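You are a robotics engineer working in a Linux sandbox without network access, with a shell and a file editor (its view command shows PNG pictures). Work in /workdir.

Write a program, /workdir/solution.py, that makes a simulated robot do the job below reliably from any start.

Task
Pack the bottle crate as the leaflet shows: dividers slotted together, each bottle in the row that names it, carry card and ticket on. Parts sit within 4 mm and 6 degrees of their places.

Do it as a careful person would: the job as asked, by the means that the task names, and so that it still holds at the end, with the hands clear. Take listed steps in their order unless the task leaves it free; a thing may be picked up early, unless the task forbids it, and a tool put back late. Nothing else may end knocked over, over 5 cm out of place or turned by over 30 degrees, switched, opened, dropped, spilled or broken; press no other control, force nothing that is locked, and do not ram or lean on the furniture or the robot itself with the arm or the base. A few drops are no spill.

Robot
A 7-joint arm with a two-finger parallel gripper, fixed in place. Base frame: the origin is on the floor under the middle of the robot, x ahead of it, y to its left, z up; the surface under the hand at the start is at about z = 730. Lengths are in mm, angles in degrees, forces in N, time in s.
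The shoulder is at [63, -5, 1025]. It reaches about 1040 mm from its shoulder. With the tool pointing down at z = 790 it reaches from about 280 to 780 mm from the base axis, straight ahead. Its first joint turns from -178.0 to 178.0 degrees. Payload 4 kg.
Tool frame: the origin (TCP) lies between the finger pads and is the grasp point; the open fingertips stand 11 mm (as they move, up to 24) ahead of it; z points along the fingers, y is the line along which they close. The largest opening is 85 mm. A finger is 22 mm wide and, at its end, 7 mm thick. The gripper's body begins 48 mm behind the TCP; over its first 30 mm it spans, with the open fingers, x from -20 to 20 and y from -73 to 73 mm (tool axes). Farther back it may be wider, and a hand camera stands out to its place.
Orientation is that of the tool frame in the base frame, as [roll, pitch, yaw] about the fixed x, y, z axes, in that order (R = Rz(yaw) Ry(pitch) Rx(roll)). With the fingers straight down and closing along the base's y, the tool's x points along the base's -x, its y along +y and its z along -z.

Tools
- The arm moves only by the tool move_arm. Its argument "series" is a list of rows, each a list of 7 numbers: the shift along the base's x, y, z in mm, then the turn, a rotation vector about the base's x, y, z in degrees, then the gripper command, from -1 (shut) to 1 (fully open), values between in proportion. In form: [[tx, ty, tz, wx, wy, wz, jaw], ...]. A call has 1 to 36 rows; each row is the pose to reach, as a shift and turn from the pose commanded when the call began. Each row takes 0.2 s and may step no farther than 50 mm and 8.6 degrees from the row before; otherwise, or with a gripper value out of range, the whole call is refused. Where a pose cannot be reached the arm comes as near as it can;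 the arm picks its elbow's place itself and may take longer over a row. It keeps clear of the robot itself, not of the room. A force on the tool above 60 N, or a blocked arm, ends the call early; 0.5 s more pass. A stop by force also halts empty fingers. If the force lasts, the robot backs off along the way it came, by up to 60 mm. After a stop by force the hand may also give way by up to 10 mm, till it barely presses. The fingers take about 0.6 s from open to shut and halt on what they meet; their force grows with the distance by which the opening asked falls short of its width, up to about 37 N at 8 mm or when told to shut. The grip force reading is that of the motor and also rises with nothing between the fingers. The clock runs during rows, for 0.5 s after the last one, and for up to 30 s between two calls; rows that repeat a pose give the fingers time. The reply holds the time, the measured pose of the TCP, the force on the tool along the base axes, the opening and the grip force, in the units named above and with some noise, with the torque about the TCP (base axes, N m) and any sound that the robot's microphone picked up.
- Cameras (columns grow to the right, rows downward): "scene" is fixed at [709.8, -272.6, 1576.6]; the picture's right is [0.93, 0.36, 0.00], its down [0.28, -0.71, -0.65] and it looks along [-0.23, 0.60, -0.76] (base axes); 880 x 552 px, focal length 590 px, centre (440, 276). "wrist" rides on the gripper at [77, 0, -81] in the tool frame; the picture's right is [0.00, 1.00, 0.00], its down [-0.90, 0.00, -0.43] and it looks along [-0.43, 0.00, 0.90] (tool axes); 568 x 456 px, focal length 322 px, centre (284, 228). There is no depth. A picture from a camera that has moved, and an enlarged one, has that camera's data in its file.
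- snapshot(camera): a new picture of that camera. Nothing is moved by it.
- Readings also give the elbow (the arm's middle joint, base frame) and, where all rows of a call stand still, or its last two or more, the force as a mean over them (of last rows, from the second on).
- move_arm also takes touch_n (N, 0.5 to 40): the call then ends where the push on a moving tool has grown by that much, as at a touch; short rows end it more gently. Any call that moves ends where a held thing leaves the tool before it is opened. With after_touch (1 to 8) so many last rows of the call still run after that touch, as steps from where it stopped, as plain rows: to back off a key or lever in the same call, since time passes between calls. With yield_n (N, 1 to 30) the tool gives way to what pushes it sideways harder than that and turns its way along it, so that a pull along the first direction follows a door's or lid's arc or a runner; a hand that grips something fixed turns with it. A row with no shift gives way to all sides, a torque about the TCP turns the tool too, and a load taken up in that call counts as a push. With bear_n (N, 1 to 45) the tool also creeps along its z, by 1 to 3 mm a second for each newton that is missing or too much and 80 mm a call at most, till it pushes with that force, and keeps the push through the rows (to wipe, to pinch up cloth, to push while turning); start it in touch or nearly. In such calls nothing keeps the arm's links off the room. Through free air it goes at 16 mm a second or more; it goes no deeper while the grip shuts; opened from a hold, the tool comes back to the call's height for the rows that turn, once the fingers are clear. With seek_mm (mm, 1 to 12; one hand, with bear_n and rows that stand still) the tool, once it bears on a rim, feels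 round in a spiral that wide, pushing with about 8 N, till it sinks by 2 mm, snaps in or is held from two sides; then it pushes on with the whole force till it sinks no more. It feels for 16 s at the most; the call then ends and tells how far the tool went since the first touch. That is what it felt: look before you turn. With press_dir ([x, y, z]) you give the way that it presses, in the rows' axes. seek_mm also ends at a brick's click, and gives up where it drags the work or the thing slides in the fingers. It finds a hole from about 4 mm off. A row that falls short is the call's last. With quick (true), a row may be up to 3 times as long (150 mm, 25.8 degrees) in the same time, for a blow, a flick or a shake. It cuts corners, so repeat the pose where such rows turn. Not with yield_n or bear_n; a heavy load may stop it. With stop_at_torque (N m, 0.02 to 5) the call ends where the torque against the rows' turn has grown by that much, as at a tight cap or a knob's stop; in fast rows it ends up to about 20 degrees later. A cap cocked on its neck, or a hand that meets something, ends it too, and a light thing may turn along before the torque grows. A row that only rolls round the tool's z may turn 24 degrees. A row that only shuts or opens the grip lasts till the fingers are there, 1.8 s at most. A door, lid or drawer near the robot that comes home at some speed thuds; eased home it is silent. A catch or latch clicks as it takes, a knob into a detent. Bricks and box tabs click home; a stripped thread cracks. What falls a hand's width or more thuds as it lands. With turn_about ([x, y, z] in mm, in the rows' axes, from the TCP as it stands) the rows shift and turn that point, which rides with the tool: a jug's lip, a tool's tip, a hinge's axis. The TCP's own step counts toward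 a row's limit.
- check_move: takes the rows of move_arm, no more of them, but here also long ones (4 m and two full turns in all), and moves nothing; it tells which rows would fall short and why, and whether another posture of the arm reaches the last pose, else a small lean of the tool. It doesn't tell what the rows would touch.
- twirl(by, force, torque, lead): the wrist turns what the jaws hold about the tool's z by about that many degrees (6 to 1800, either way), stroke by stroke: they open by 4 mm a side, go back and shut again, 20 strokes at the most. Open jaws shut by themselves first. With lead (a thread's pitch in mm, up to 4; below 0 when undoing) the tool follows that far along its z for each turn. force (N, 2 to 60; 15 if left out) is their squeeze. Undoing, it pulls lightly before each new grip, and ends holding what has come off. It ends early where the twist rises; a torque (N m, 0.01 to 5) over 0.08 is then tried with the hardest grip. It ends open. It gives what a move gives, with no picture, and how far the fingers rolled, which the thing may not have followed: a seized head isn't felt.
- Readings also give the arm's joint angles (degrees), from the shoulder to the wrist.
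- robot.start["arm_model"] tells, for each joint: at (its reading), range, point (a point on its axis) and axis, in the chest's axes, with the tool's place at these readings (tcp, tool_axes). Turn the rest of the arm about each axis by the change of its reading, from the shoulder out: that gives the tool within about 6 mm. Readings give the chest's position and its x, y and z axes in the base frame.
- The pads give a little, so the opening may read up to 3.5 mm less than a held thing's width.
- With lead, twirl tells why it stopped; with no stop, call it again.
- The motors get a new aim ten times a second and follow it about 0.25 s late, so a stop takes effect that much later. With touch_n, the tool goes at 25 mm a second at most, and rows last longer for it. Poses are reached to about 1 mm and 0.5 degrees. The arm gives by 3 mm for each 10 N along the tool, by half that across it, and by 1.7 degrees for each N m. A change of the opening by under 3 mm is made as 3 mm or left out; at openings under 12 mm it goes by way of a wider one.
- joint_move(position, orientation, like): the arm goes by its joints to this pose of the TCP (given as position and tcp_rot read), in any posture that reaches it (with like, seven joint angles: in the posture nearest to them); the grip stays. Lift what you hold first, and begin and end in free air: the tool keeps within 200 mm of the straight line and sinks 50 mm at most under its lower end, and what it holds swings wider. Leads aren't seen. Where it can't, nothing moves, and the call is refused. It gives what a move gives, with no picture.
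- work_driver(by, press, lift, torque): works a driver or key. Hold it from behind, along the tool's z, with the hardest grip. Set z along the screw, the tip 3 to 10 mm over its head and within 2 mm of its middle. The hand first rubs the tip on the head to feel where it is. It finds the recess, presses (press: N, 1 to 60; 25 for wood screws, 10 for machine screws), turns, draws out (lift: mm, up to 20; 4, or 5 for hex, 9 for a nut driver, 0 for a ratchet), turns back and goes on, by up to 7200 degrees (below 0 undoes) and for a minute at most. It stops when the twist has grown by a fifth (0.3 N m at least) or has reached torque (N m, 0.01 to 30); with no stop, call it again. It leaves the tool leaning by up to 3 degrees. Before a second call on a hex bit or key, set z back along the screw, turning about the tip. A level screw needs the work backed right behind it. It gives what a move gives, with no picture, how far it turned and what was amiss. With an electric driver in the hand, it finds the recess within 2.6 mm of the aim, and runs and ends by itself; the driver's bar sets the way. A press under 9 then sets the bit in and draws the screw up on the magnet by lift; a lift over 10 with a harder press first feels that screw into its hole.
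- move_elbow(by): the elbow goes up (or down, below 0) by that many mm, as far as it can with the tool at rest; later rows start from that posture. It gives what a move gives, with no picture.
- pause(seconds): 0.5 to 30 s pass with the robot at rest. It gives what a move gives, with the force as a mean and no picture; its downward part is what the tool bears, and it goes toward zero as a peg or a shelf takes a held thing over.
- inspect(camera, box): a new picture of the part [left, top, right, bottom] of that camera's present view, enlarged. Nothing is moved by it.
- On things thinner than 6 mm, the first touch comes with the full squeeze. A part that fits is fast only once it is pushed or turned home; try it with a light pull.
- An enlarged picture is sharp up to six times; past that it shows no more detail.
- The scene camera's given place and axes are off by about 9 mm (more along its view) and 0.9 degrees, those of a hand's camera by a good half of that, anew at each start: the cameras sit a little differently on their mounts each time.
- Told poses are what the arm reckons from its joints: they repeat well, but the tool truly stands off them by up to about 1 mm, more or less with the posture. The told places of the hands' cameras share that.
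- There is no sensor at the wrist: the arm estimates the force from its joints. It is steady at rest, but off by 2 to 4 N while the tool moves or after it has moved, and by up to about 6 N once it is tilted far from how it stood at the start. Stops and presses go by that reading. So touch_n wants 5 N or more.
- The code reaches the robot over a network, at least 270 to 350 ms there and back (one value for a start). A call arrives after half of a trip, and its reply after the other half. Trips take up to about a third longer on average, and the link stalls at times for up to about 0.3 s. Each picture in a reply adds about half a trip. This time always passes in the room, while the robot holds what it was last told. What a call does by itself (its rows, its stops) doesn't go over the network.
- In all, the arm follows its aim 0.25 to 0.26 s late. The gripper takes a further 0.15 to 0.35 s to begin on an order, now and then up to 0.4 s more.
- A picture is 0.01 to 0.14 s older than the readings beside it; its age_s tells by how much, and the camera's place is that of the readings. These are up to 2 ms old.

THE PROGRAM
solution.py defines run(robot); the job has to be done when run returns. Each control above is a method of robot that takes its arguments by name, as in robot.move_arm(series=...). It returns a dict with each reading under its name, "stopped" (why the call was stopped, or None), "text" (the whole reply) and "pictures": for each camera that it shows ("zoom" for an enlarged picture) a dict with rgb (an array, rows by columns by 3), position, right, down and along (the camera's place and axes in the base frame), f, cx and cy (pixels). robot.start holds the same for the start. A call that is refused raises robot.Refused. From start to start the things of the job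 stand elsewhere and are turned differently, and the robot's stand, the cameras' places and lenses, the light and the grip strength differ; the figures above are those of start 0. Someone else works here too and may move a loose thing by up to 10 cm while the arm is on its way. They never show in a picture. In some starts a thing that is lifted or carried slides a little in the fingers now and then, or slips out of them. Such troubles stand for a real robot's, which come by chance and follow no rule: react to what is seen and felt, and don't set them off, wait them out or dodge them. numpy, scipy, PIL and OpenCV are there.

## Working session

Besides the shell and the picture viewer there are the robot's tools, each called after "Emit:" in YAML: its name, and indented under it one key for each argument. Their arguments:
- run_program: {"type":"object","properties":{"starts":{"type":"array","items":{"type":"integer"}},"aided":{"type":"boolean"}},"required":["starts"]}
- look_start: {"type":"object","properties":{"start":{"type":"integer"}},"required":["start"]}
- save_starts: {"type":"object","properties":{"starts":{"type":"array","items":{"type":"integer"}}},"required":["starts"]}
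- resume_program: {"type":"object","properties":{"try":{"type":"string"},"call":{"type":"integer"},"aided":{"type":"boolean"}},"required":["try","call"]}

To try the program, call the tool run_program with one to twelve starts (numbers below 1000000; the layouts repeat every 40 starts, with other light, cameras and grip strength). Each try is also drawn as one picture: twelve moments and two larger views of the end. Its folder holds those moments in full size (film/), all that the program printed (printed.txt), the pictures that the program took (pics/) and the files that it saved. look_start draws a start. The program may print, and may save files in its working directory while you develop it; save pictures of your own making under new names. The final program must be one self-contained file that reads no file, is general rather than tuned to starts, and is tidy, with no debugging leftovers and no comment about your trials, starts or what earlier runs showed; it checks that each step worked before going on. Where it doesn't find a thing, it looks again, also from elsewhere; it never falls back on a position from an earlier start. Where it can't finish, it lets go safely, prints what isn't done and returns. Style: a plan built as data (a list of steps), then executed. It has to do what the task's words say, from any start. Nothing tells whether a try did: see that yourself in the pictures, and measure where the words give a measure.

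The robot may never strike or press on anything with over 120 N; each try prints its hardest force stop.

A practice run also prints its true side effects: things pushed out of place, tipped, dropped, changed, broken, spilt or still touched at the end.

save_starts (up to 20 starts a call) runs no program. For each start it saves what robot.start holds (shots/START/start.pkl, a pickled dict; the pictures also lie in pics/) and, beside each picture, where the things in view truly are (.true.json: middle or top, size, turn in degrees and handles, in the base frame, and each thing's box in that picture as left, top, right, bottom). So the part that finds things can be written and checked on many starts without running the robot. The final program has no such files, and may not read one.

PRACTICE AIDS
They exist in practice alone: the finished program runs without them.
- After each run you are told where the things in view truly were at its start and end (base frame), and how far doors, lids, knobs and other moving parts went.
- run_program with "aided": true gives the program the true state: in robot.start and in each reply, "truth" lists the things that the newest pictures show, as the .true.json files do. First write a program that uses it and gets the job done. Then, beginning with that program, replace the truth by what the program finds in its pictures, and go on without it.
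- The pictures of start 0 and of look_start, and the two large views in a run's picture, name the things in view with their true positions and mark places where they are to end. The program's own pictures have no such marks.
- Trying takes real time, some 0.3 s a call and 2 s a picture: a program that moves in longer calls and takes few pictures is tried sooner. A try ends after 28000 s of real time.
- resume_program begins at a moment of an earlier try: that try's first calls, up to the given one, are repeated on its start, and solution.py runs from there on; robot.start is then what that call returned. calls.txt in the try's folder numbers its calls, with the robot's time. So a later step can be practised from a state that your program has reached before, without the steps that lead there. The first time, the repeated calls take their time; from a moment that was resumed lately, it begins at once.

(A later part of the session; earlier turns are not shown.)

```bash
cd /workdir && python ev.py 035; grep '!!' runs/035*/log.txt; echo; tail -n 90 runs/035_start125/log.txt | cut -c1-220
```

```text
035_start120 15 worst b21:-1.5,0.6,0 b02:-0.2,1.4,0 ticket:-1.0,1.1,0 card:1.0,0.9,0 tilt 0 yaw 1.0 rows True card [[1.0, 0.9]]
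035_start123 15 worst card:-1.3,0.4,0 b02:-0.7,0.7,0 b10:-0.3,0.9,0 b00:0.0,-0.9,0 tilt 0 yaw 0.0 rows True card [[-1.3, 0.4]]
035_start125 5 worst S+1:1.4,0.8,148 L+1:0.4,-1.0,0 S+0:0.4,-0.8,0 L-1:0.4,-0.7,0 tilt 11 yaw 0.0 rows True card []
035_start127 15 worst b10:1.0,-1.4,0 b01:1.0,-1.4,0 b21:1.0,0.6,0 ticket:1.0,0.5,0 tilt 1 yaw 0.0 rows True card [[1.0, -0.4]]
035_start129 15 worst card:1.0,-1.8,-0 S-1:1.5,1.4,-0 b01:1.4,1.1,-0 b00:0.9,1.3,-0 tilt 3 yaw 0.0 rows True card [[1.0, -1.8]]
035_start131 15 worst S+1:-0.7,1.6,0 card:-1.6,-0.2,0 b01:-0.1,-1.4,0 S-1:-0.3,-1.2,0 tilt 0 yaw 1.0 rows True card [[-1.6, -0.2]]
035_start133 15 worst b11:0.2,1.3,0 b02:-0.7,0.7,0 b20:0.4,-0.8,0 b10:-0.9,0.2,0 tilt 0 yaw 1.0 rows True card [[-0.4, 0.1]]
035_start135 15 worst b20:1.9,0.7,0 b02:1.9,0.2,0 b10:1.3,-1.1,0 card:1.6,0.4,0 tilt 3 yaw 1.0 rows True card [[1.6, 0.4]]
035_start137 15 worst b12:-0.4,1.7,0 ticket:-1.2,0.9,0 b21:1.0,1.0,0 L+1:-0.8,1.0,0 tilt 0 yaw 1.0 rows True card [[-0.4, -0.3]]
035_start138 15 worst b00:2.3,2.1,0 b12:2.1,0.4,0 b02:1.1,1.7,0 b21:1.3,1.2,0 tilt 3 yaw 1.0 rows True card [[-0.1, 0.6]]
035_start139 15 worst b11:0.7,2.3,0 b21:1.6,1.5,0 b01:1.6,0.7,0 b12:1.3,1.2,0 tilt 0 yaw 1.0 rows True card [[0.4, 1.2]]
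035_start82 15 worst b02:-0.3,-2.2,0 b00:0.1,-2.0,0 b12:1.4,-1.2,0 b01:0.9,-0.9,0 tilt 0 yaw 0.0 rows True card [[0.4, -0.8]]
runs/035_start120/log.txt:[355 785s] !! The crate is packed.
runs/035_start123/log.txt:[356 775s] !! The crate is packed.
runs/035_start125/log.txt:[96 233s] !! short divider: stopped in row 4: the held thing left the tool; the commanded pose is now the measured one
runs/035_start125/log.txt:[144 345s] !! short divider: it was not found
runs/035_start125/log.txt:[177 422s] !! short divider: it is not where it was seen
runs/035_start125/log.txt:[206 493s] !! short divider: it is not where it was seen
runs/035_start125/log.txt:[239 571s] !! short divider: it is not where it was seen
runs/035_start125/log.txt:[303 718s] !! short divider: it does not go in
runs/035_start125/log.txt:[303 718s] !! Giving up: it does not go in. Not done: short divider, olive oil, olive oil, olive oil, vinegar, vinegar, vinegar, date syrup, date syrup, date syrup, rose water, rose water, rose water, carry card, ticket.
runs/035_start127/log.txt:[259 598s] !! date syrup: stopped in row 6: the held thing left the tool; the commanded pose is now the measured one
runs/035_start127/log.txt:[293 680s] !! date syrup: stopped in row 5: the held thing left the tool; the commanded pose is now the measured one
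runs/035_start127/log.txt:[341 795s] !! rose water: stopped in row 5: the held thing left the tool; the commanded pose is now the measured one
runs/035_start127/log.txt:[467 1055s] !! The crate is packed.
runs/035_start129/log.txt:[357 760s] !! The crate is packed.
runs/035_start131/log.txt:[355 778s] !! The crate is packed.
runs/035_start133/log.txt:[366 779s] !! The crate is packed.
runs/035_start135/log.txt:[370 787s] !! The crate is packed.
runs/035_start137/log.txt:[359 785s] !! The crate is packed.
runs/035_start138/log.txt:[356 778s] !! The crate is packed.
runs/035_start139/log.txt:[355 757s] !! The crate is packed.
runs/035_start82/log.txt:[337 752s] !! ticket: the arm fell short of a pose
runs/035_start82/log.txt:[338 753s] !! ticket: the arm fell short of a pose
runs/035_start82/log.txt:[404 878s] !! The crate is packed.

[69 183s] short divider lean 0 strain 0 joints [ 43.  34. -36.  96.  23.  58.  43.]
[73 189s]    take short divider sup 0.99 e 0.97 n 186 d [0.3 0.2 0. ] [ 0.  0. -0.] truth[-0.2 -0.7  0. ] yaw 0.1 tilt 0
[73 189s]    rival 0.8
[75 192s]    take short divider sup 1.00 e 1.00 n 97 d [ 0.1 -0.1  0. ] [0. 0. 0.] truth[-0.3 -0.6  0. ] yaw 0.0 tilt 0
[76 194s]    feel short -0.2 [-0.3  0.2 -0.8] 20.0
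[79 200s]    picked [ 93.  48. -33.  59.  24.  79.  16.] 2.8
[81 204s]    check_crate crate sup 0.90 e 0.87 n 495 d [-0.1 -0.1  0. ] [ 0.  0. -0.] truth[-0.3  1.   0. ] yaw 0.6 tilt 0
[83 213s]    feel short 2.1 [ 0.8 -0.3  3.2] 2.8
[85 217s]    let go [ 58.  32. -10.  92.   7.  56. -31.]
[86 217s]    check_crate crate sup 0.87 e 0.84 n 486 d [0.1 0.  0. ] [0. 0. 0.] truth[-0.4  0.9  0. ] yaw 0.6 tilt 0
[86 217s]    shown_in_place short divider sup 0.96 e 0.90 n 83 d [-0.   0.5  0. ] [ 0.   0.  -0.3] truth[0.8 0.2 0. ] yaw -0.1 tilt 0
[86 217s] short divider lean 0 strain 0 joints [ 58.  32. -10.  92.   7.  56. -31.]
[90 223s]    take short divider sup 0.98 e 0.96 n 191 d [ 0.1 -0.   0. ] [ 0.   0.  -0.1] truth[ 0.  -0.6  0. ] yaw 0.1 tilt 0
[90 223s]    rival 0.87
[92 225s]    take short divider sup 1.00 e 1.00 n 93 d [0.1 0.1 0. ] [0. 0. 0.] truth[-0.  -0.7  0. ] yaw 0.0 tilt 0
[93 228s]    feel short -0.1 [-1.3  1.3  0.2] 20.0
[96 233s]    stop: stopped in row 4: the held thing left the tool; the commanded pose is now the measured one [-0.2  0.7  0.2] 0.0
[96 233s] !! short divider: stopped in row 4: the held thing left the tool; the commanded pose is now the measured one
[97 236s]    let go [ 90.  52. -34.  58.  27.  77.  18.]
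[113 257s]    check_crate crate sup 0.00 e 0.00 n 0 d [ 0. -0.  0.] [ 0.  0. -0.] truth[0.2 1.1 0. ] yaw 0.6 tilt 0
[120 276s]    shown_in_place short divider sup 0.27 e 0.11 n 264 d [0. 2. 0.] [0.  0.  0.4] 
[120 276s] tints oliv:101/0.57 oliv:100/0.57 rose:-7/0.37 vine:6/0.75 date:46/0.83 rose:-9/0.41 vine:6/0.64 rose:-9/0.41 vine:6/0.76 date:48/0.72 date:47/0.79 oliv:101/0.57 ?:25/0.20
[127 304s] stock crate(265,435) olive(491,378) olive(441,88) rose (381,148) vineg(438,205) date (498,144) rose (377,265) vineg(321,209) rose (434,321) vineg(611,258) date (550,318) date (554,201) olive(495,261) carry(86,
[127 304s] short divider lean 0 strain 0 joints [ 52.  66. -73.  32.  43.  97.  74.]
[131 317s]    take short divider sup 0.98 e 1.00 n 183 d [ 5.1 -0.   0. ] [0.  0.  0.1] truth[ 0.2 -0.6  0. ] yaw -0.1 tilt 0
[131 317s]    rival 0.83
[133 320s]    take short divider sup 0.99 e 0.96 n 78 d [0.1 0.  0. ] [ 0.   0.  -0.1] truth[ 0.1 -0.6  0. ] yaw 0.0 tilt 0
[134 322s]    feel short 0.1 [-0.6 -0.2  0.4] 20.0
[137 329s]    picked [ 84.  59. -57.  46.  46.  91.  15.] 2.8
[139 332s]    check_crate crate sup 0.90 e 0.88 n 572 d [-0.1  0.2  0. ] [ 0.  0. -0.] truth[-0.2  1.1  0. ] yaw 0.6 tilt 0
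[141 340s]    feel short 2.2 [-1.6 -0.6  5.1] 2.8
[143 345s]    let go [ 33.  60. -80.  86.  60.  84. 104.]
[144 345s]    check_crate crate sup 0.86 e 0.86 n 504 d [ 0.  -0.2  0. ] [ 0.  0. -0.] truth[-0.2  1.2  0. ] yaw 0.6 tilt 0
[144 345s]    shown_in_place short divider sup 0.84 e 0.77 n 83 d [-0.   0.5  0. ] [ 0.   0.  -0.1] truth[1.1 0.5 0. ] yaw -0.3 tilt 0
[144 345s] !! short divider: it was not found
[160 367s]    check_crate crate sup 0.00 e 0.00 n 0 d [0. 0. 0.] [ 0.  0. -0.] truth[0.7 1.1 0. ] yaw 0.5 tilt 0
[167 386s]    shown_in_place short divider sup 0.23 e 0.09 n 272 d [0.  2.2 0. ] [ 0.   0.  -1.8] 
[167 386s] tints oliv:101/0.57 vine:6/0.76 rose:-7/0.38 oliv:100/0.59 date:46/0.84 rose:-9/0.41 vine:6/0.64 rose:-8/0.42 vine:7/0.77 date:48/0.72 date:46/0.78 oliv:102/0.57
[173 410s] stock crate(265,435) olive(491,378) vineg(438,205) rose (381,148) olive(441,88) date (498,144) rose (377,265) vineg(321,208) rose (434,321) vineg(611,258) date (550,318) date (554,201) olive(495,261) carry(86,
[173 410s] short divider lean 0 strain 0 joints [ 65.  61. -90.  68.  54.  94.  49.]
[177 422s]    take short divider sup 0.59 e 0.29 n 187 d [-0.1 -0.9  0. ] [ 0.   0.  -1.4] truth[2.9 2.8 0. ] yaw 2.4 tilt 8
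[177 422s] !! short divider: it is not where it was seen
[193 444s]    check_crate crate sup 0.00 e 0.00 n 0 d [-0. -0.  0.] [0. 0. 0.] truth[0.5 1.4 0. ] yaw 0.5 tilt 0
[200 463s]    shown_in_place short divider sup 0.21 e 0.05 n 270 d [-0.   0.6  0. ] [ 0.   0.  -1.7] 
[200 463s] tints oliv:100/0.58 oliv:101/0.57 rose:-7/0.38 vine:6/0.75 vine:6/0.64 rose:-8/0.41 date:46/0.83 rose:-8/0.41 vine:6/0.76 date:48/0.72 date:47/0.77 oliv:101/0.57 ?:26/0.15
[202 479s] stock crate(265,435) olive(441,88) olive(491,378) rose (381,148) vineg(439,205) vineg(321,208) rose (378,265) date (498,145) rose (435,321) vineg(611,258) date (550,317) date (555,201) olive(495,261) carry(85,
[202 479s] short divider lean 15 strain 0 joints [ 40.  60. -73.  54.  65.  78. -28.]
[206 493s]    take short divider sup 0.54 e 0.45 n 146 d [-7.1  4.2  0. ] [ 0.   0.  -0.1] 
[206 493s] !! short divider: it is not where it was seen
[222 514s]    check_crate crate sup 0.00 e 0.00 n 0 d [0. 0. 0.] [ 0.  0. -0.] truth[0.7 1.2 0. ] yaw 0.5 tilt 0
[229 534s]    shown_in_place short divider sup 0.24 e 0.07 n 272 d [-0.   1.8  0. ] [ 0.   0.  -0.7] 
[229 534s] tints oliv:101/0.56 oliv:100/0.58 date:46/0.84 vine:6/0.77 rose:-8/0.35 rose:-10/0.40 rose:-9/0.41 vine:6/0.65 vine:6/0.76 date:48/0.72 date:47/0.78 oliv:101/0.57 ?:26/0.15
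[235 558s] stock crate(265,435) olive(491,378) olive(441,88) date (498,145) vineg(439,205) rose (381,148) rose (378,265) rose (435,322) vineg(321,208) vineg(611,258) date (550,318) date (555,201) olive(495,262) carry(85,
[235 558s] short divider lean 0 strain 0 joints [ 68.  63. -92.  64.  58.  96.  50.]
[239 571s]    take short divider sup 0.55 e 0.26 n 187 d [-0.3 -1.1  0. ] [ 0.   0.  -1.5] truth[3. 3. 0.] yaw 2.6 tilt 8
[239 571s] !! short divider: it is not where it was seen
[255 594s]    check_crate crate sup 0.00 e 0.00 n 0 d [0. 0. 0.] [ 0.  0. -0.] truth[0.6 1.1 0. ] yaw 0.5 tilt 0
[262 613s]    shown_in_place short divider sup 0.23 e 0.11 n 272 d [0.  0.9 0. ] [ 0.   0.  -1.5] 
[262 613s] tints oliv:101/0.57 vine:6/0.76 rose:-7/0.37 oliv:100/0.58 date:46/0.82 vine:6/0.65 rose:-9/0.40 rose:-9/0.41 vine:6/0.76 date:48/0.74 date:47/0.77 oliv:101/0.57
[264 629s] stock crate(265,435) olive(491,378) vineg(438,205) rose (381,148) olive(441,88) date (498,145) vineg(321,209) rose (378,265) rose (434,321) vineg(611,258) date (550,318) date (555,201) olive(495,261) carry(85,
[264 629s] short divider lean 15 strain 0 joints [ 40.  60. -73.  64.  73.  64. -36.]
[268 642s]    take short divider sup 0.72 e 0.63 n 160 d [ 2.1 -2.9  0. ] [0.  0.  0.5] truth[1.8 0.7 0. ] yaw 0.4 tilt 8
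[268 642s]    rival 0.65
[270 645s]    take short divider sup 0.89 e 0.65 n 80 d [-0.5  0.4  0. ] [ 0.  0. -0.] truth[2.2 0.3 0. ] yaw 0.4 tilt 8
[271 648s]    feel short 0.1 [-1.1 -0.2 -0.1] 20.0
[274 654s]    picked [ 66.  63. -85.  74.  63.  78.  -2.] 2.8
[276 658s]    check_crate crate sup 0.90 e 0.92 n 509 d [0.  0.1 0. ] [0. 0. 0.] truth[-0.2  1.   0. ] yaw 0.5 tilt 0
[278 665s]    stop: stopped in row 13: the force on the tool changed by as much as was asked; the commanded po [ 0.4 -0.5  0.2] 2.8
[278 665s]    feel short 33.5 [ 0.4 -0.5  0.2] 2.8
[281 668s]    check_crate crate sup 0.89 e 0.90 n 510 d [-0.2  0.1  0. ] [0. 0. 0.] truth[-0.   0.9  0. ] yaw 0.5 tilt 0
[283 676s]    stop: stopped in row 13: the force on the tool changed by as much as was asked; the commanded po [-1.  -1.1  0.3] 2.8
[283 676s]    feel short 31.5 [-1.  -1.1  0.3] 2.8
[286 679s]    check_crate crate sup 0.92 e 0.92 n 510 d [0.3 0.4 0. ] [0.  0.  0.1] truth[-0.3  0.5  0. ] yaw 0.4 tilt 0
[288 686s]    stop: stopped in row 13: the force on the tool changed by as much as was asked; the commanded po [-0.5 -0.1  2.4] 2.8
[288 686s]    feel short 31.5 [-0.5 -0.1  2.4] 2.8
[291 690s]    check_crate crate sup 0.88 e 0.86 n 514 d [-0.1  0.2  0. ] [ 0.  0. -0.] truth[-0.2  0.3  0. ] yaw 0.4 tilt 0
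[293 697s]    stop: stopped in row 13: the force on the tool changed by as much as was asked; the commanded po [ 1.4 -0.5  1. ] 2.8
[293 697s]    feel short 30.6 [ 1.4 -0.5  1. ] 2.8
[296 700s]    check_crate crate sup 0.94 e 0.92 n 510 d [ 0.2 -0.   0. ] [0. 0. 0.] truth[-0.5  0.3  0. ] yaw 0.3 tilt 0
[298 708s]    stop: stopped in row 13: the force on the tool changed by as much as was asked; the commanded po [-1.3 -3.6  3.3] 2.8
[298 708s]    feel short 31.0 [-1.3 -3.6  3.3] 2.8
[301 711s]    check_crate crate sup 0.78 e 0.88 n 514 d [-1.3 -0.1  0. ] [ 0.   0.  -0.2] truth[0.1 1.1 0. ] yaw 0.5 tilt 0
[303 718s]    stop: stopped in row 13: the force on the tool changed by as much as was asked; the commanded po [-1.  -0.8  2.1] 2.8
[303 718s]    feel short 30.9 [-1.  -0.8  2.1] 2.8
[303 718s] !! short divider: it does not go in
[303 718s] !! Giving up: it does not go in. Not done: short divider, olive oil, olive oil, olive oil, vinegar, vinegar, vinegar, date syrup, date syrup, date syrup, rose water, rose water, rose water, carry card, ticket.
[307 732s]    stop: stopped in row 16: the force on the tool changed by as much as was asked; the commanded po [-0.3 -1.3  0.4] 2.8
[307 732s]    feel short 4.2 [-0.3 -1.3  0.4] 2.8
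[309 736s]    let go [ 67.  64. -80.  78.  64.  72.  -3.]
[309 736s] end cpu 166 lowest elbow 1156.0
```

```bash
cd /workdir && cat src/c_shapes.py src/d_vision.py
```

```text
# ---------------------------------------------------------------- the things
# Each thing's frame stands in the middle of its foot. Its y crosses the part that is gripped.

TABLE, TRAY = 730.0, 734.0       # heights in the base frame
FLOOR, RIM = 6.0, 100.0          # of the crate, over its foot: inner floor and top of the end walls
POCKET = (0.0, -85.9, 25.0)      # middle of the ticket pocket's mouth; the crate's front is its -y side
ROWS, CELLS = (-75.0, -25.0, 25.0, 75.0), (50.0, 0.0, -50.0)
TINTS = {"olive oil": (102.0, 0.55), "vinegar": (6.0, 0.76),      # hue and saturation of cap and row label,
         "date syrup": (48.0, 0.75), "rose water": (-10.0, 0.33)}  # in the leaflet's order

Thing = namedtuple("Thing", "shape pose name")


def strokes(lines, spacing=6.0):
    """Points along straight lines, each with its direction: rows of x, y, z, dx, dy, dz."""
    rows = []
    for a, b in np.array(lines, float):
        count = max(1, int(round(norm(b - a) / spacing)))
        rows += [np.r_[a + (b - a) * (k + 0.5) / count, (b - a) / norm(b - a)] for k in range(count)]
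    return np.array(rows)


def ring(radius, z, count, x=0.0, y=0.0):
    angle = np.arange(count) * 2 * np.pi / count
    c, s = np.cos(angle), np.sin(angle)
    return np.column_stack([x + radius * c, y + radius * s, np.full(count, z), -s, c, 0 * c])


def carried(pose, edges):
    return np.hstack([apply(pose, edges[:, :3]), edges[:, 3:] @ pose[:3, :3].T])


def box(xs, ys, zs):
    return np.sort(np.array([xs, ys, zs], float), axis=1).T


def inside(points, boxes, margin=0.0):
    """Which points lie in one of the boxes, grown by the margin."""
    return np.any([((points > low - margin) & (points < high + margin)).all(1) for low, high in boxes], axis=0)


def blocked(points, eye, boxes, margin=0.0):
    """Which points are hidden from the eye by one of the boxes, grown by the margin."""
    ray = eye - points
    ray[np.abs(ray) < 1e-9] = 1e-9
    hidden = np.zeros(len(points), bool)
    for low, high in boxes:
        a, b = (low - margin - points) / ray, (high + margin - points) / ray
        enter, leave = np.minimum(a, b).max(1), np.maximum(a, b).min(1)
        hidden |= (enter < leave) & (leave > 0) & (enter < 1)
    return hidden


class Shape:
    """Edges to look for, boxes that hide what lies behind them, and the level edges that mark it from afar."""

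    def __init__(self, name, height, edges, boxes, outline):
        self.name, self.height, self.edges, self.boxes, self.outline = name, height, edges, boxes, outline
        self.extent = np.abs(outline[:, :2]).max(0)

    def seen_from(self, eye):
        return self.edges[~blocked(self.edges[:, :3], eye, self.boxes, -0.25)]


class Bottle(Shape):
    """A round thing, whose edges depend on where it is seen from."""

    BODY, CAP = 21.9, 12.4       # radii
    CAP_MIDDLE = 106.0           # over its foot

    def __init__(self):
        boxes = [box((-21, 21), (-21, 21), (0, 76)), box((-12, 12), (-12, 12), (76, 116))]
        outline = np.vstack([ring(self.CAP, 114.6, 24), ring(self.CAP, 97.5, 12), ring(self.BODY, 65.6, 12)])
        super().__init__("bottle", 117.0, None, boxes, outline)
        self.bands = np.vstack([ring(self.BODY, z, 28) for z in (24.4, 56.7, 65.6)])
        self.foot, self.top = ring(self.CAP, 97.5, 36), ring(self.CAP - 0.2, 114.6, 36)

    def seen_from(self, eye):
        def facing(edges):
            return ((eye[:2] - edges[:, :2]) * edges[:, :2]).sum(1) / norm(edges[:, :2], axis=1)

        parts = [self.bands[facing(self.bands) > 6], self.foot[facing(self.foot) > 0],
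                 self.top[facing(self.top) * (eye[2] - self.height) < 0]]
        for radius, low, high in ((self.BODY, 22, 64), (self.CAP, 99, 114)):
            if norm(eye[:2]) > 1.5 * radius:
                for side in (-1, 1):
                    angle = np.radians(heading(eye)) + side * np.arccos(radius / norm(eye[:2]))
                    x, y = radius * np.cos(angle), radius * np.sin(angle)
                    parts.append(strokes([[(x, y, low), (x, y, high)]], 5.0))
        return np.vstack(parts)


def crate_shape():
    top, rest, boxes = [], [], [box((-34, 34), (-90.3, -81.5), (0, 25))]
    for s in (-1, 1):
        top += [[(-98, s * y, 57.5), (98, s * y, 57.5)] for y in (73.5, 81.5)]
        top += [[(s * 108.5, -73.5, RIM), (s * 108.5, 73.5, RIM)]]
        top += [[(s * 98.5, a, RIM), (s * 98.5, b, RIM)] for a, b in ((-73.5, -30), (-20, 20), (30, 73.5))]
        rest += [[(s * 98.5, -73.5, FLOOR), (s * 98.5, 73.5, FLOOR)], [(-98, s * 73.5, FLOOR), (98, s * 73.5, FLOOR)]]
        boxes += [box((s * 98.5, s * 108.5), (-73.5, 73.5), (0, RIM)), box((-108.5, 108.5), (s * 73.5, s * 81.5), (0, 57.5))]
        for t in (-1, 1):
            rest += [[(s * 98.5, t * 73.5, FLOOR), (s * 98.5, t * 73.5, RIM)]]
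            rest += [[(s * 98.5, t * 73.5, RIM), (s * 108.5, t * 73.5, RIM)]]
            rest += [[(s * 98.5, t * y, FLOOR), (s * 98.5, t * y, 94)] for y in (23.2, 26.8)]
    return Shape("crate", RIM, strokes(top + rest), boxes, strokes(top + rest[0:2] + rest[10:12], 9.0))


def plate_shape(name, length, thickness, height, bevel=0.0, slots=(), from_top=False):
    """An upright plate, with slots to half its height from its top or from its foot."""
    x, y = length / 2, thickness / 2
    stops = [-x] + [slot + side * 5 for slot in (slots if from_top else ()) for side in (-1, 1)] + [x]
    top, ends, corners, rest = [], [], [], []
    for a, b in zip(stops[::2], stops[1::2]):
        top += [[(a, s * y, height), (b, s * y, height)] for s in (-1, 1)]
    for s in (-1, 1):
        ends += [[(s * x, -0.6 * y, height), (s * x, 0.6 * y, height)]]
        corners += [[(s * x, -0.6 * y, bevel), (s * x, 0.6 * y, bevel)]]
        for t in (-1, 1):
            rest += [[(s * x, t * y, 6), (s * x, t * y, height)]]
            low, high = (height / 2 + 2, height - 5) if from_top else (5, height / 2 - 2)
            rest += [[(slot + s * 1.8, t * y, low), (slot + s * 1.8, t * y, high)] for slot in slots]
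    edges = np.vstack([strokes(top + rest), strokes(ends + corners, 0.25)])
    outline = np.vstack([strokes(top, 8.0), strokes(ends, 0.6)])
    return Shape(name, height, edges, [box((-x, x), (-y, y), (0, height))], outline)


def card_shape():
    holes = [ring(15.7, 3.0, 14, x, y) for x in CELLS for y in ROWS]
    rim = [[(s * 73.5, -108.5, 3), (s * 73.5, 108.5, 3)] for s in (-1, 1)]
    rim += [[(-73.5, s * 108.5, 3), (73.5, s * 108.5, 3)] for s in (-1, 1)]
    flat = np.vstack(holes + [strokes(rim, 12.0)])
    handle = strokes([[(-45, s * 3, 62), (45, s * 3, 62)] for s in (-1, 1)])
    boxes = [box((-73.5, 73.5), (-108.5, 108.5), (0, 3)), box((-60, 60), (-3, 3), (3, 32)), box((-52, 52), (-3, 3), (32, 62))]
    return Shape("carry card", 62.0, np.vstack([flat, handle]), boxes, flat[::2])


CRATE, CARD, BOTTLE = crate_shape(), card_shape(), Bottle()
LONG = plate_shape("long divider", 205, 3, 66, 4.5, (-50, 0, 50), from_top=True)
SHORT = plate_shape("short divider", 145, 3, 66, 4.5, (-25, 25))
TICKET = plate_shape("ticket", 60, 2, 44, 4.5)
DIVIDERS, PLATES = (LONG, SHORT), (LONG, SHORT, TICKET)


def filled_crate(contents):
    """The crate with its front's labels and pocket, and with these things (posed in its frame) in it."""
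    front = [[(row + s * 23, -81.5, 41), (row + s * 23, -81.5, 52)] for row in ROWS for s in (-1, 1)]
    front += [[(s * 34, -90.3, 25), (s * 34, -81.5, 25)] for s in (-1, 1)]
    rest = [[(s * 108.3, -81.5, 4), (s * 108.3, -81.5, 54)] for s in (-1, 1)] + [[(-34, -90.3, 25), (34, -90.3, 25)]]
    edges, boxes, outline = [CRATE.edges, strokes(front, 2.5), strokes(rest)], list(CRATE.boxes), [CRATE.outline]
    for shape, pose, _ in contents:
        boxes += [np.sort(apply(pose, corners), axis=0) for corners in shape.boxes]
        if shape in DIVIDERS:
            edges.append(carried(pose, shape.outline[shape.outline[:, 3] != 0]))
        elif shape is BOTTLE:
            outline.append(carried(pose, BOTTLE.top[::3]))
    return Shape("crate", RIM, np.vstack(edges), boxes, np.vstack(outline))


CAMERA_BOX = box((40, 105), (-45, 45), (-125, -62))      # in the tool's frame
WRIST_BOXES = [box((-42, 42), (-50, 50), (-150, -78)), box((-52, 52), (-52, 52), (-360, -150))]


def gripper_boxes(width):
    """Boxes in the tool frame that cover the fingers and their links at this opening."""
    inner, tip = max(width, 0) / 2, 25 - 13 * (width / 85) ** 2
    boxes = [box((-24, 24), (-75, 75), (-110, -44))]
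    if width < 12:
        boxes.append(box((-12, 12), (-inner - 1, inner + 1), (-50, tip)))
    for s in (-1, 1):
        boxes += [box((-12, 12), (s * inner, s * (inner + 14)), (tip - 40, tip)),
                  box((-20, 20), (s * (inner + 1), s * (inner + 46)), (-50, tip - 33))]
    return boxes


def points_in(boxes, spacing=1000.0):
    """Points that fill these boxes; with a wide spacing, just their corners."""
    grids = [np.meshgrid(*[np.linspace(a, b, 2 + int((b - a) / spacing)) for a, b in corners.T]) for corners in boxes]
    return np.vstack([np.stack(grid, -1).reshape(-1, 3) for grid in grids])


class Relief:
    """How high things stand over each place of the table.

    Beyond the area that the given points span, where the leaflet and unknown things are, it rises steeply.
    """

    CELL, SIZE = 4.0, 600

    def __init__(self, things, area):
        outside = cv2.fillConvexPoly(np.ones((self.SIZE, self.SIZE), np.uint8), cv2.convexHull(self.cells(area)), 0)
        self.heights = TRAY + np.clip(2 * (cv2.distanceTransform(outside, cv2.DIST_L2, 3) * self.CELL - 60), 0, 360)
        solids = [apply(pose, points_in([part])) for shape, pose, _ in things for part in shape.boxes]
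        for corners in sorted(solids, key=lambda corners: corners[:, 2].max()):
            cv2.fillConvexPoly(self.heights, cv2.convexHull(self.cells(corners)), max(TRAY, corners[:, 2].max()))

    def cells(self, points):
        return np.clip(np.rint(points[:, :2] / self.CELL + self.SIZE / 2), 0, self.SIZE - 1).astype(np.int32)

    def clearance(self, points):
        columns, rows = self.cells(points).T
        return (points[:, 2] - self.heights[rows, columns]).min()


# ---------------------------------------------------------------- seeing

# Of count visible edge points, the share support was found, and the share ends at the thing's weaker end.
Fit = namedtuple("Fit", "pose support ends count")
ON_TABLE = (0, 1, 5)      # the parts of a twist that a standing thing is free in


class Lens:
    """Where the hand camera is told to sit on the tool, and how far it truly sits off that."""

    def __init__(self, mount):
        self.mount, self.error = mount, np.eye(4)


def camera_pose(picture):
    pose = shift(*picture["position"])
    u, _, v = np.linalg.svd(np.column_stack([picture["right"], picture["down"], picture["along"]]))
    pose[:3, :3] = u @ v
    return pose


class View:
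    """A picture from the hand camera."""

    def __init__(self, picture, lens, width):
        self.lens, self.told = lens, camera_pose(picture)
        self.tool = self.told @ inv(lens.mount)
        self.fingers = gripper_boxes(width)
        self.f, self.centre = picture["f"], np.array([picture["cx"], picture["cy"]]) - 0.5
        self.rgb = np.ascontiguousarray(picture["rgb"])
        self.size = np.array(self.rgb.shape[1::-1])
        self.tones = cv2.GaussianBlur(np.log(self.rgb.astype(np.float32) + 40), (0, 0), 0.7)

    @property
    def pose(self):
        return self.told @ self.lens.error

    @property
    def eye(self):
        return self.pose[:3, 3]

    def project(self, points):
        local = apply(inv(self.pose), points)
        return local[..., :2] / np.maximum(local[..., 2:], 1.0) * self.f + self.centre

    def shows(self, points, others=()):
        """Which points are in the picture and not behind the fingers or other things."""
        pixels = self.project(points)
        seen = ((pixels > 4) & (pixels < self.size - 5)).all(1)
        for boxes, pose in [(self.fingers, self.tool)] + [(shape.boxes, pose) for shape, pose, _ in others]:
            back = inv(pose)
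            seen[seen] = ~blocked(apply(back, points[seen]), apply(back, self.eye), boxes, -0.25)
        return seen

    def sample(self, image, pixels):
        pixels = np.asarray(pixels, np.float32)
        return cv2.remap(image, pixels[..., 0], pixels[..., 1], cv2.INTER_LINEAR, borderMode=cv2.BORDER_REPLICATE)

    def colours(self, points, others=()):
        """The colours of those points that the picture shows."""
        points = points[self.shows(points, others)]
        return self.sample(self.rgb, self.project(points)[None])[0] if len(points) else np.zeros((0, 3), np.uint8)


class Edges:
    """The steps in colour that one picture shows across a shape's edges, near where these are expected."""

    STEP = 0.5      # pixels between samples

    def __init__(self, view, shape, pose, others, reach):
        self.view = view
        edges = shape.seen_from(apply(inv(pose), view.eye))
        points, along = apply(pose, edges[:, :3]), edges[:, 3:] @ pose[:3, :3].T
        pixels = view.project(points)
        tangent = view.project(points + along) - pixels
        depth = np.maximum(apply(inv(view.pose), points)[:, 2], 1.0)
        keep = view.shows(points, others) & (norm(tangent, axis=1) > 0.12 * view.f / depth)
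        self.local, self.points, self.pixels = edges[keep, :3], points[keep], pixels[keep]
        self.scale = view.f / depth[keep]
        tangent = tangent[keep] / norm(tangent[keep], axis=1, keepdims=True)
        self.normal = tangent[:, ::-1] * [1, -1]
        self.count = int(keep.sum())
        if not self.count:
            return
        half = int(min(reach * self.scale.max() + 3, 70) / self.STEP)
        self.offsets = np.arange(-half, half + 1) * self.STEP
        across = self.pixels[:, None] + self.normal[:, None] * self.offsets[None, :, None]
        strips = [view.sample(view.tones, across + k * tangent[:, None]) for k in (-1.5, 0, 1.5)]
        slope = norm(np.gradient(sum(strips) / 3, self.STEP, axis=1), axis=2)
        crooked = norm(strips[2] - strips[0], axis=2) / 3
        peak = np.zeros(slope.shape, bool)
        peak[:, 1:-1] = (slope[:, 1:-1] > slope[:, :-2]) & (slope[:, 1:-1] >= slope[:, 2:])
        clear = np.maximum(slope - 0.7 * crooked - 0.006, 0)
        strength = peak * clear / (clear + 0.025) * np.sqrt(slope / (maximum_filter(slope, (1, 13)) + 1e-6))
        best = np.argsort(-strength, axis=1)[:, :8]
        rows = np.arange(self.count)[:, None]
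        a, b, c = (slope[rows, np.clip(best + k, 0, 2 * half)] for k in (-1, 0, 1))
        self.found = self.offsets[best] + self.STEP * np.clip(0.5 * (a - c) / np.minimum(a - 2 * b + c, -1e-9), -1, 1)
        self.strength = strength[rows, best]

    def slopes(self, frame):
        """Pixels that each point moves across its edge, for each part of a twist of the shape in that frame."""
        camera = self.view.pose
        local = apply(inv(camera), self.points)
        push = np.column_stack([self.normal, -(self.normal * local[:, :2]).sum(1) / local[:, 2]]) * self.scale[:, None]
        push = push @ camera[:3, :3].T @ frame[:3, :3]
        return np.hstack([push, np.radians(np.cross(apply(inv(frame), self.points), push))])

    def nearest(self, moved, blur):
        """For points moved by so many pixels: the offset of the likeliest step, and how well it fits."""
        merit = self.strength * np.exp(-0.5 * ((self.found - moved[:, None]) / blur[:, None]) ** 2)
        rows, best = np.arange(self.count), merit.argmax(1)
        return self.found[rows, best], merit[rows, best]

    def blur(self, mm):
        return np.hypot(0.7, mm * self.scale)

    def merit(self, moves, mm):
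        """The summed fit for many sets of moves (one set a row)."""
        spread = (self.found[:, None] - self.offsets[None, :, None]) / self.blur(mm)[:, None, None]
        table = (self.strength[:, None] * np.exp(-0.5 * spread ** 2)).max(2).astype(np.float32)
        index = np.clip(np.rint((moves - self.offsets[0]) / self.STEP).astype(np.int32), 0, len(self.offsets) - 1)
        return table[np.arange(self.count), index].sum(1)


def gather(views, shape, pose, others, reach):
    return [edges for edges in (Edges(view, shape, pose, others, reach) for view in views) if edges.count]


def fit(views, shape, pose, others=(), free=ON_TABLE, span=(5.0, 5.0, 3.0), pivot=0.0):
    """The pose near the given one at which the shape's edges lie best on the pictures.

    The first three free parts of a twist, which turns about the point at the pivot's height,
    are searched over the span; then all are refined.
    """
    free, about = list(free), shift(z=pivot)
    sizes = np.r_[span, np.ones(len(free) - len(span))]
    arm_length = max(*shape.extent, shape.height)

    def moved(amounts):
        six = np.zeros(6)
        six[free[:len(amounts)]] = amounts
        return pose @ about @ twist(six) @ inv(about)

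    reaches = [size * (1 if part < 3 else np.radians(arm_length)) for part, size in zip(free[:3], sizes)]
    sets = gather(views, shape, pose, others, norm(reaches))
    if sum(edges.count for edges in sets) < 12:
        return Fit(pose, 0.0, 0.0, 0)
    pitch = max(0.7, np.prod(reaches) ** (1 / len(reaches)) / 10)
    grid = np.array(list(itertools.product(*[np.linspace(-size, size, 2 * int(np.ceil(reach / pitch)) + 1)
                                             for size, reach in zip(sizes, reaches)])), np.float32)
    merit = sum(edges.merit(grid @ edges.slopes(pose @ about)[:, free[:3]].T.astype(np.float32), 0.6 * pitch)
                for edges in sets)
    pose = moved(grid[np.argmax(merit - 0.3 * ((grid / sizes[:grid.shape[1]]) ** 2).sum(1))])

    for mm in (0.8, 0.4, 0.25):
        sets = gather(views, shape, pose, others, 2.5)
        if sum(edges.count for edges in sets) < 12:
            return Fit(pose, 0.0, 0.0, 0)
        slopes = [edges.slopes(pose @ about)[:, free] for edges in sets]
        amounts, merit = refine(sets, slopes, sizes, mm)
        pose = moved(amounts)
    along = np.concatenate([edges.local[:, 0] for edges in sets]) / shape.extent[0]
    ends = [np.mean(merit[end] > 0.2) for end in (along < -0.55, along > 0.55) if end.sum() > 15]
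    return Fit(pose, float(np.mean(merit > 0.2)), min(ends, default=1.0), len(merit))


def refine(sets, slopes, sizes, mm):
    """Weighted least squares that draws the points onto their likeliest steps."""
    amounts, stacked = np.zeros(len(sizes)), np.vstack(slopes)
    blur = np.concatenate([edges.blur(mm) for edges in sets])
    for _ in range(6):
        pairs = [edges.nearest(slope @ amounts, edges.blur(mm)) for edges, slope in zip(sets, slopes)]
        wanted, merit = (np.concatenate(column) for column in zip(*pairs))
        weighted = stacked.T * merit / blur ** 2
        amounts = np.linalg.solve(weighted @ stacked + np.diag(1 / np.square(sizes)), weighted @ wanted)
    return amounts, merit


def calibrate(lens, views, things):
    """Find the camera's error from things at rest, each seen from several sides. Returns their refined poses."""
    poses = [thing.pose for thing in things]
    sizes = np.array([6.0] * 3 + [0.7] * 3 + [10.0, 10.0, 5.0] * len(things))

    def slopes(edges, index):
        rows = np.zeros((edges.count, len(sizes)))
        rows[:, :6] = -edges.slopes(edges.view.pose)
        rows[:, 6 + 3 * index:9 + 3 * index] = edges.slopes(poses[index])[:, ON_TABLE]
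        return rows

    def update(amounts):
        lens.error = lens.error @ twist(amounts[:6])
        for index, (x, y, yaw) in enumerate(amounts[6:].reshape(-1, 3)):
            poses[index] = poses[index] @ standing(x, y, 0, yaw)

    # Each picture alone tells where a thing seems to be; the error is what makes these agree.
    for _ in range(2):
        rows, wanted, useful = [], [], []
        for (index, thing), view in itertools.product(enumerate(things), views):
            alone = fit([view], thing.shape, poses[index], span=(14.0, 14.0, 2.5))
            alone = fit([view], thing.shape, alone.pose, free=(0, 1, 2, 5), span=(2.0, 2.0, 8.0))
            if alone.support > 0.6 and alone.count > 60:
                useful.append((index, view))
                for edges in gather([view], thing.shape, poses[index], (), 1.0):
                    moved = view.project(apply(alone.pose, edges.local)) - edges.pixels
                    rows.append(slopes(edges, index))
                    wanted.append((moved * edges.normal).sum(1))
        if len(useful) < 3:
            raise Trouble("too few pictures agree on where the crate is")
        rows, wanted = np.vstack(rows), np.concatenate(wanted)
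        update(least_squares(lambda x: np.r_[rows @ x - wanted, x / sizes], 0 * sizes, loss="soft_l1").x)
    for mm in (1.0, 0.5, 0.25, 0.25):
        pairs = [(edges, index) for index, view in useful
                 for edges in gather([view], things[index].shape, poses[index], (), 3.0)]
        update(refine([edges for edges, _ in pairs], [slopes(*pair) for pair in pairs], sizes, mm)[0])
    return poses


class Patch:
    """A square of the table, on which pictures are laid out at a given height."""

    def __init__(self, middle, radius, cell):
        self.cell, self.axis = cell, np.arange(-radius, radius + cell, cell)
        self.middle = np.array(middle[:2], float)
        self.xy = np.stack(np.meshgrid(self.axis, self.axis, indexing="ij"), -1) + self.middle

    def lay(self, view, image, z, others=()):
        points = np.dstack([self.xy, np.full(self.xy.shape[:2], z)])
        coarse = points[::3, ::3]
        seen = view.shows(coarse.reshape(-1, 3), others).reshape(coarse.shape[:2])
        seen = cv2.erode(seen.astype(np.uint8), np.ones((2, 2))).repeat(3, 0).repeat(3, 1)
        return view.sample(image, view.project(points)), seen[:len(points), :len(points)] > 0

    def peaks(self, score, count, apart):
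        """The places of the highest scores, as indices."""
        tops = np.argwhere(score == maximum_filter(score, int(apart / self.cell) | 1))
        return sorted(map(tuple, tops), key=lambda index: -score[index])[:count]


def search(views, shape, z, middle, radius, yaws, count, others=(), cell=2.0, apart=24.0):
    """Likely poses of a shape that stands at height z, by how its outline lies on edges of the right direction."""
    margin = int(norm(shape.outline[:, :2], axis=1).max() / cell) + 2
    patch = Patch(middle, radius + margin * cell, cell)
    size = len(patch.axis) - 2 * margin
    directions = np.radians(np.arange(12) * 15.0)
    maps = {}
    for level in set(shape.outline[:, 2]):
        total, weight = np.zeros((12,) + patch.xy.shape[:2], np.float32), 1.0
        for view in views:
            tones, seen = patch.lay(view, view.tones, z + level, others)
            if not seen.any():
                continue
            gx, gy = np.gradient(tones, axis=(0, 1))
            xx, yy, xy = (cv2.blur((a * b).sum(2), (2, 2)) for a, b in ((gx, gx), (gy, gy), (gx, gy)))
            steep = np.sqrt(xx + yy) + 1e-6
            for k, angle in enumerate(directions):
                aligned = ((yy - xx) * np.cos(2 * angle) - 2 * xy * np.sin(2 * angle)) / steep ** 2
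                total[k] += seen * (np.clip(aligned, 0, 1) ** 2 * steep / (steep + 0.04) - 0.2)
            weight = weight + seen
        maps[level] = (total / weight).astype(np.float32)
    best, best_yaw = np.full((size, size), -np.inf, np.float32), np.zeros((size, size))
    for yaw in yaws:
        turned = turn(z=yaw)
        cells = np.rint(apply(turned, shape.outline[:, :3])[:, :2] / cell).astype(int) + margin
        bins = np.rint((heading(shape.outline[:, 3:5].T) + yaw) / 15).astype(int) % 12
        score = np.zeros((size, size), np.float32)
        for (i, j), k, level in zip(cells, bins, shape.outline[:, 2]):
            score += maps[level][k, i:i + size, j:j + size]
        best_yaw[score > best] = yaw
        best = np.maximum(best, score)
    return [standing(*patch.xy[i + margin, j + margin], z, best_yaw[i, j]) for i, j in patch.peaks(best, count, apart)]
```

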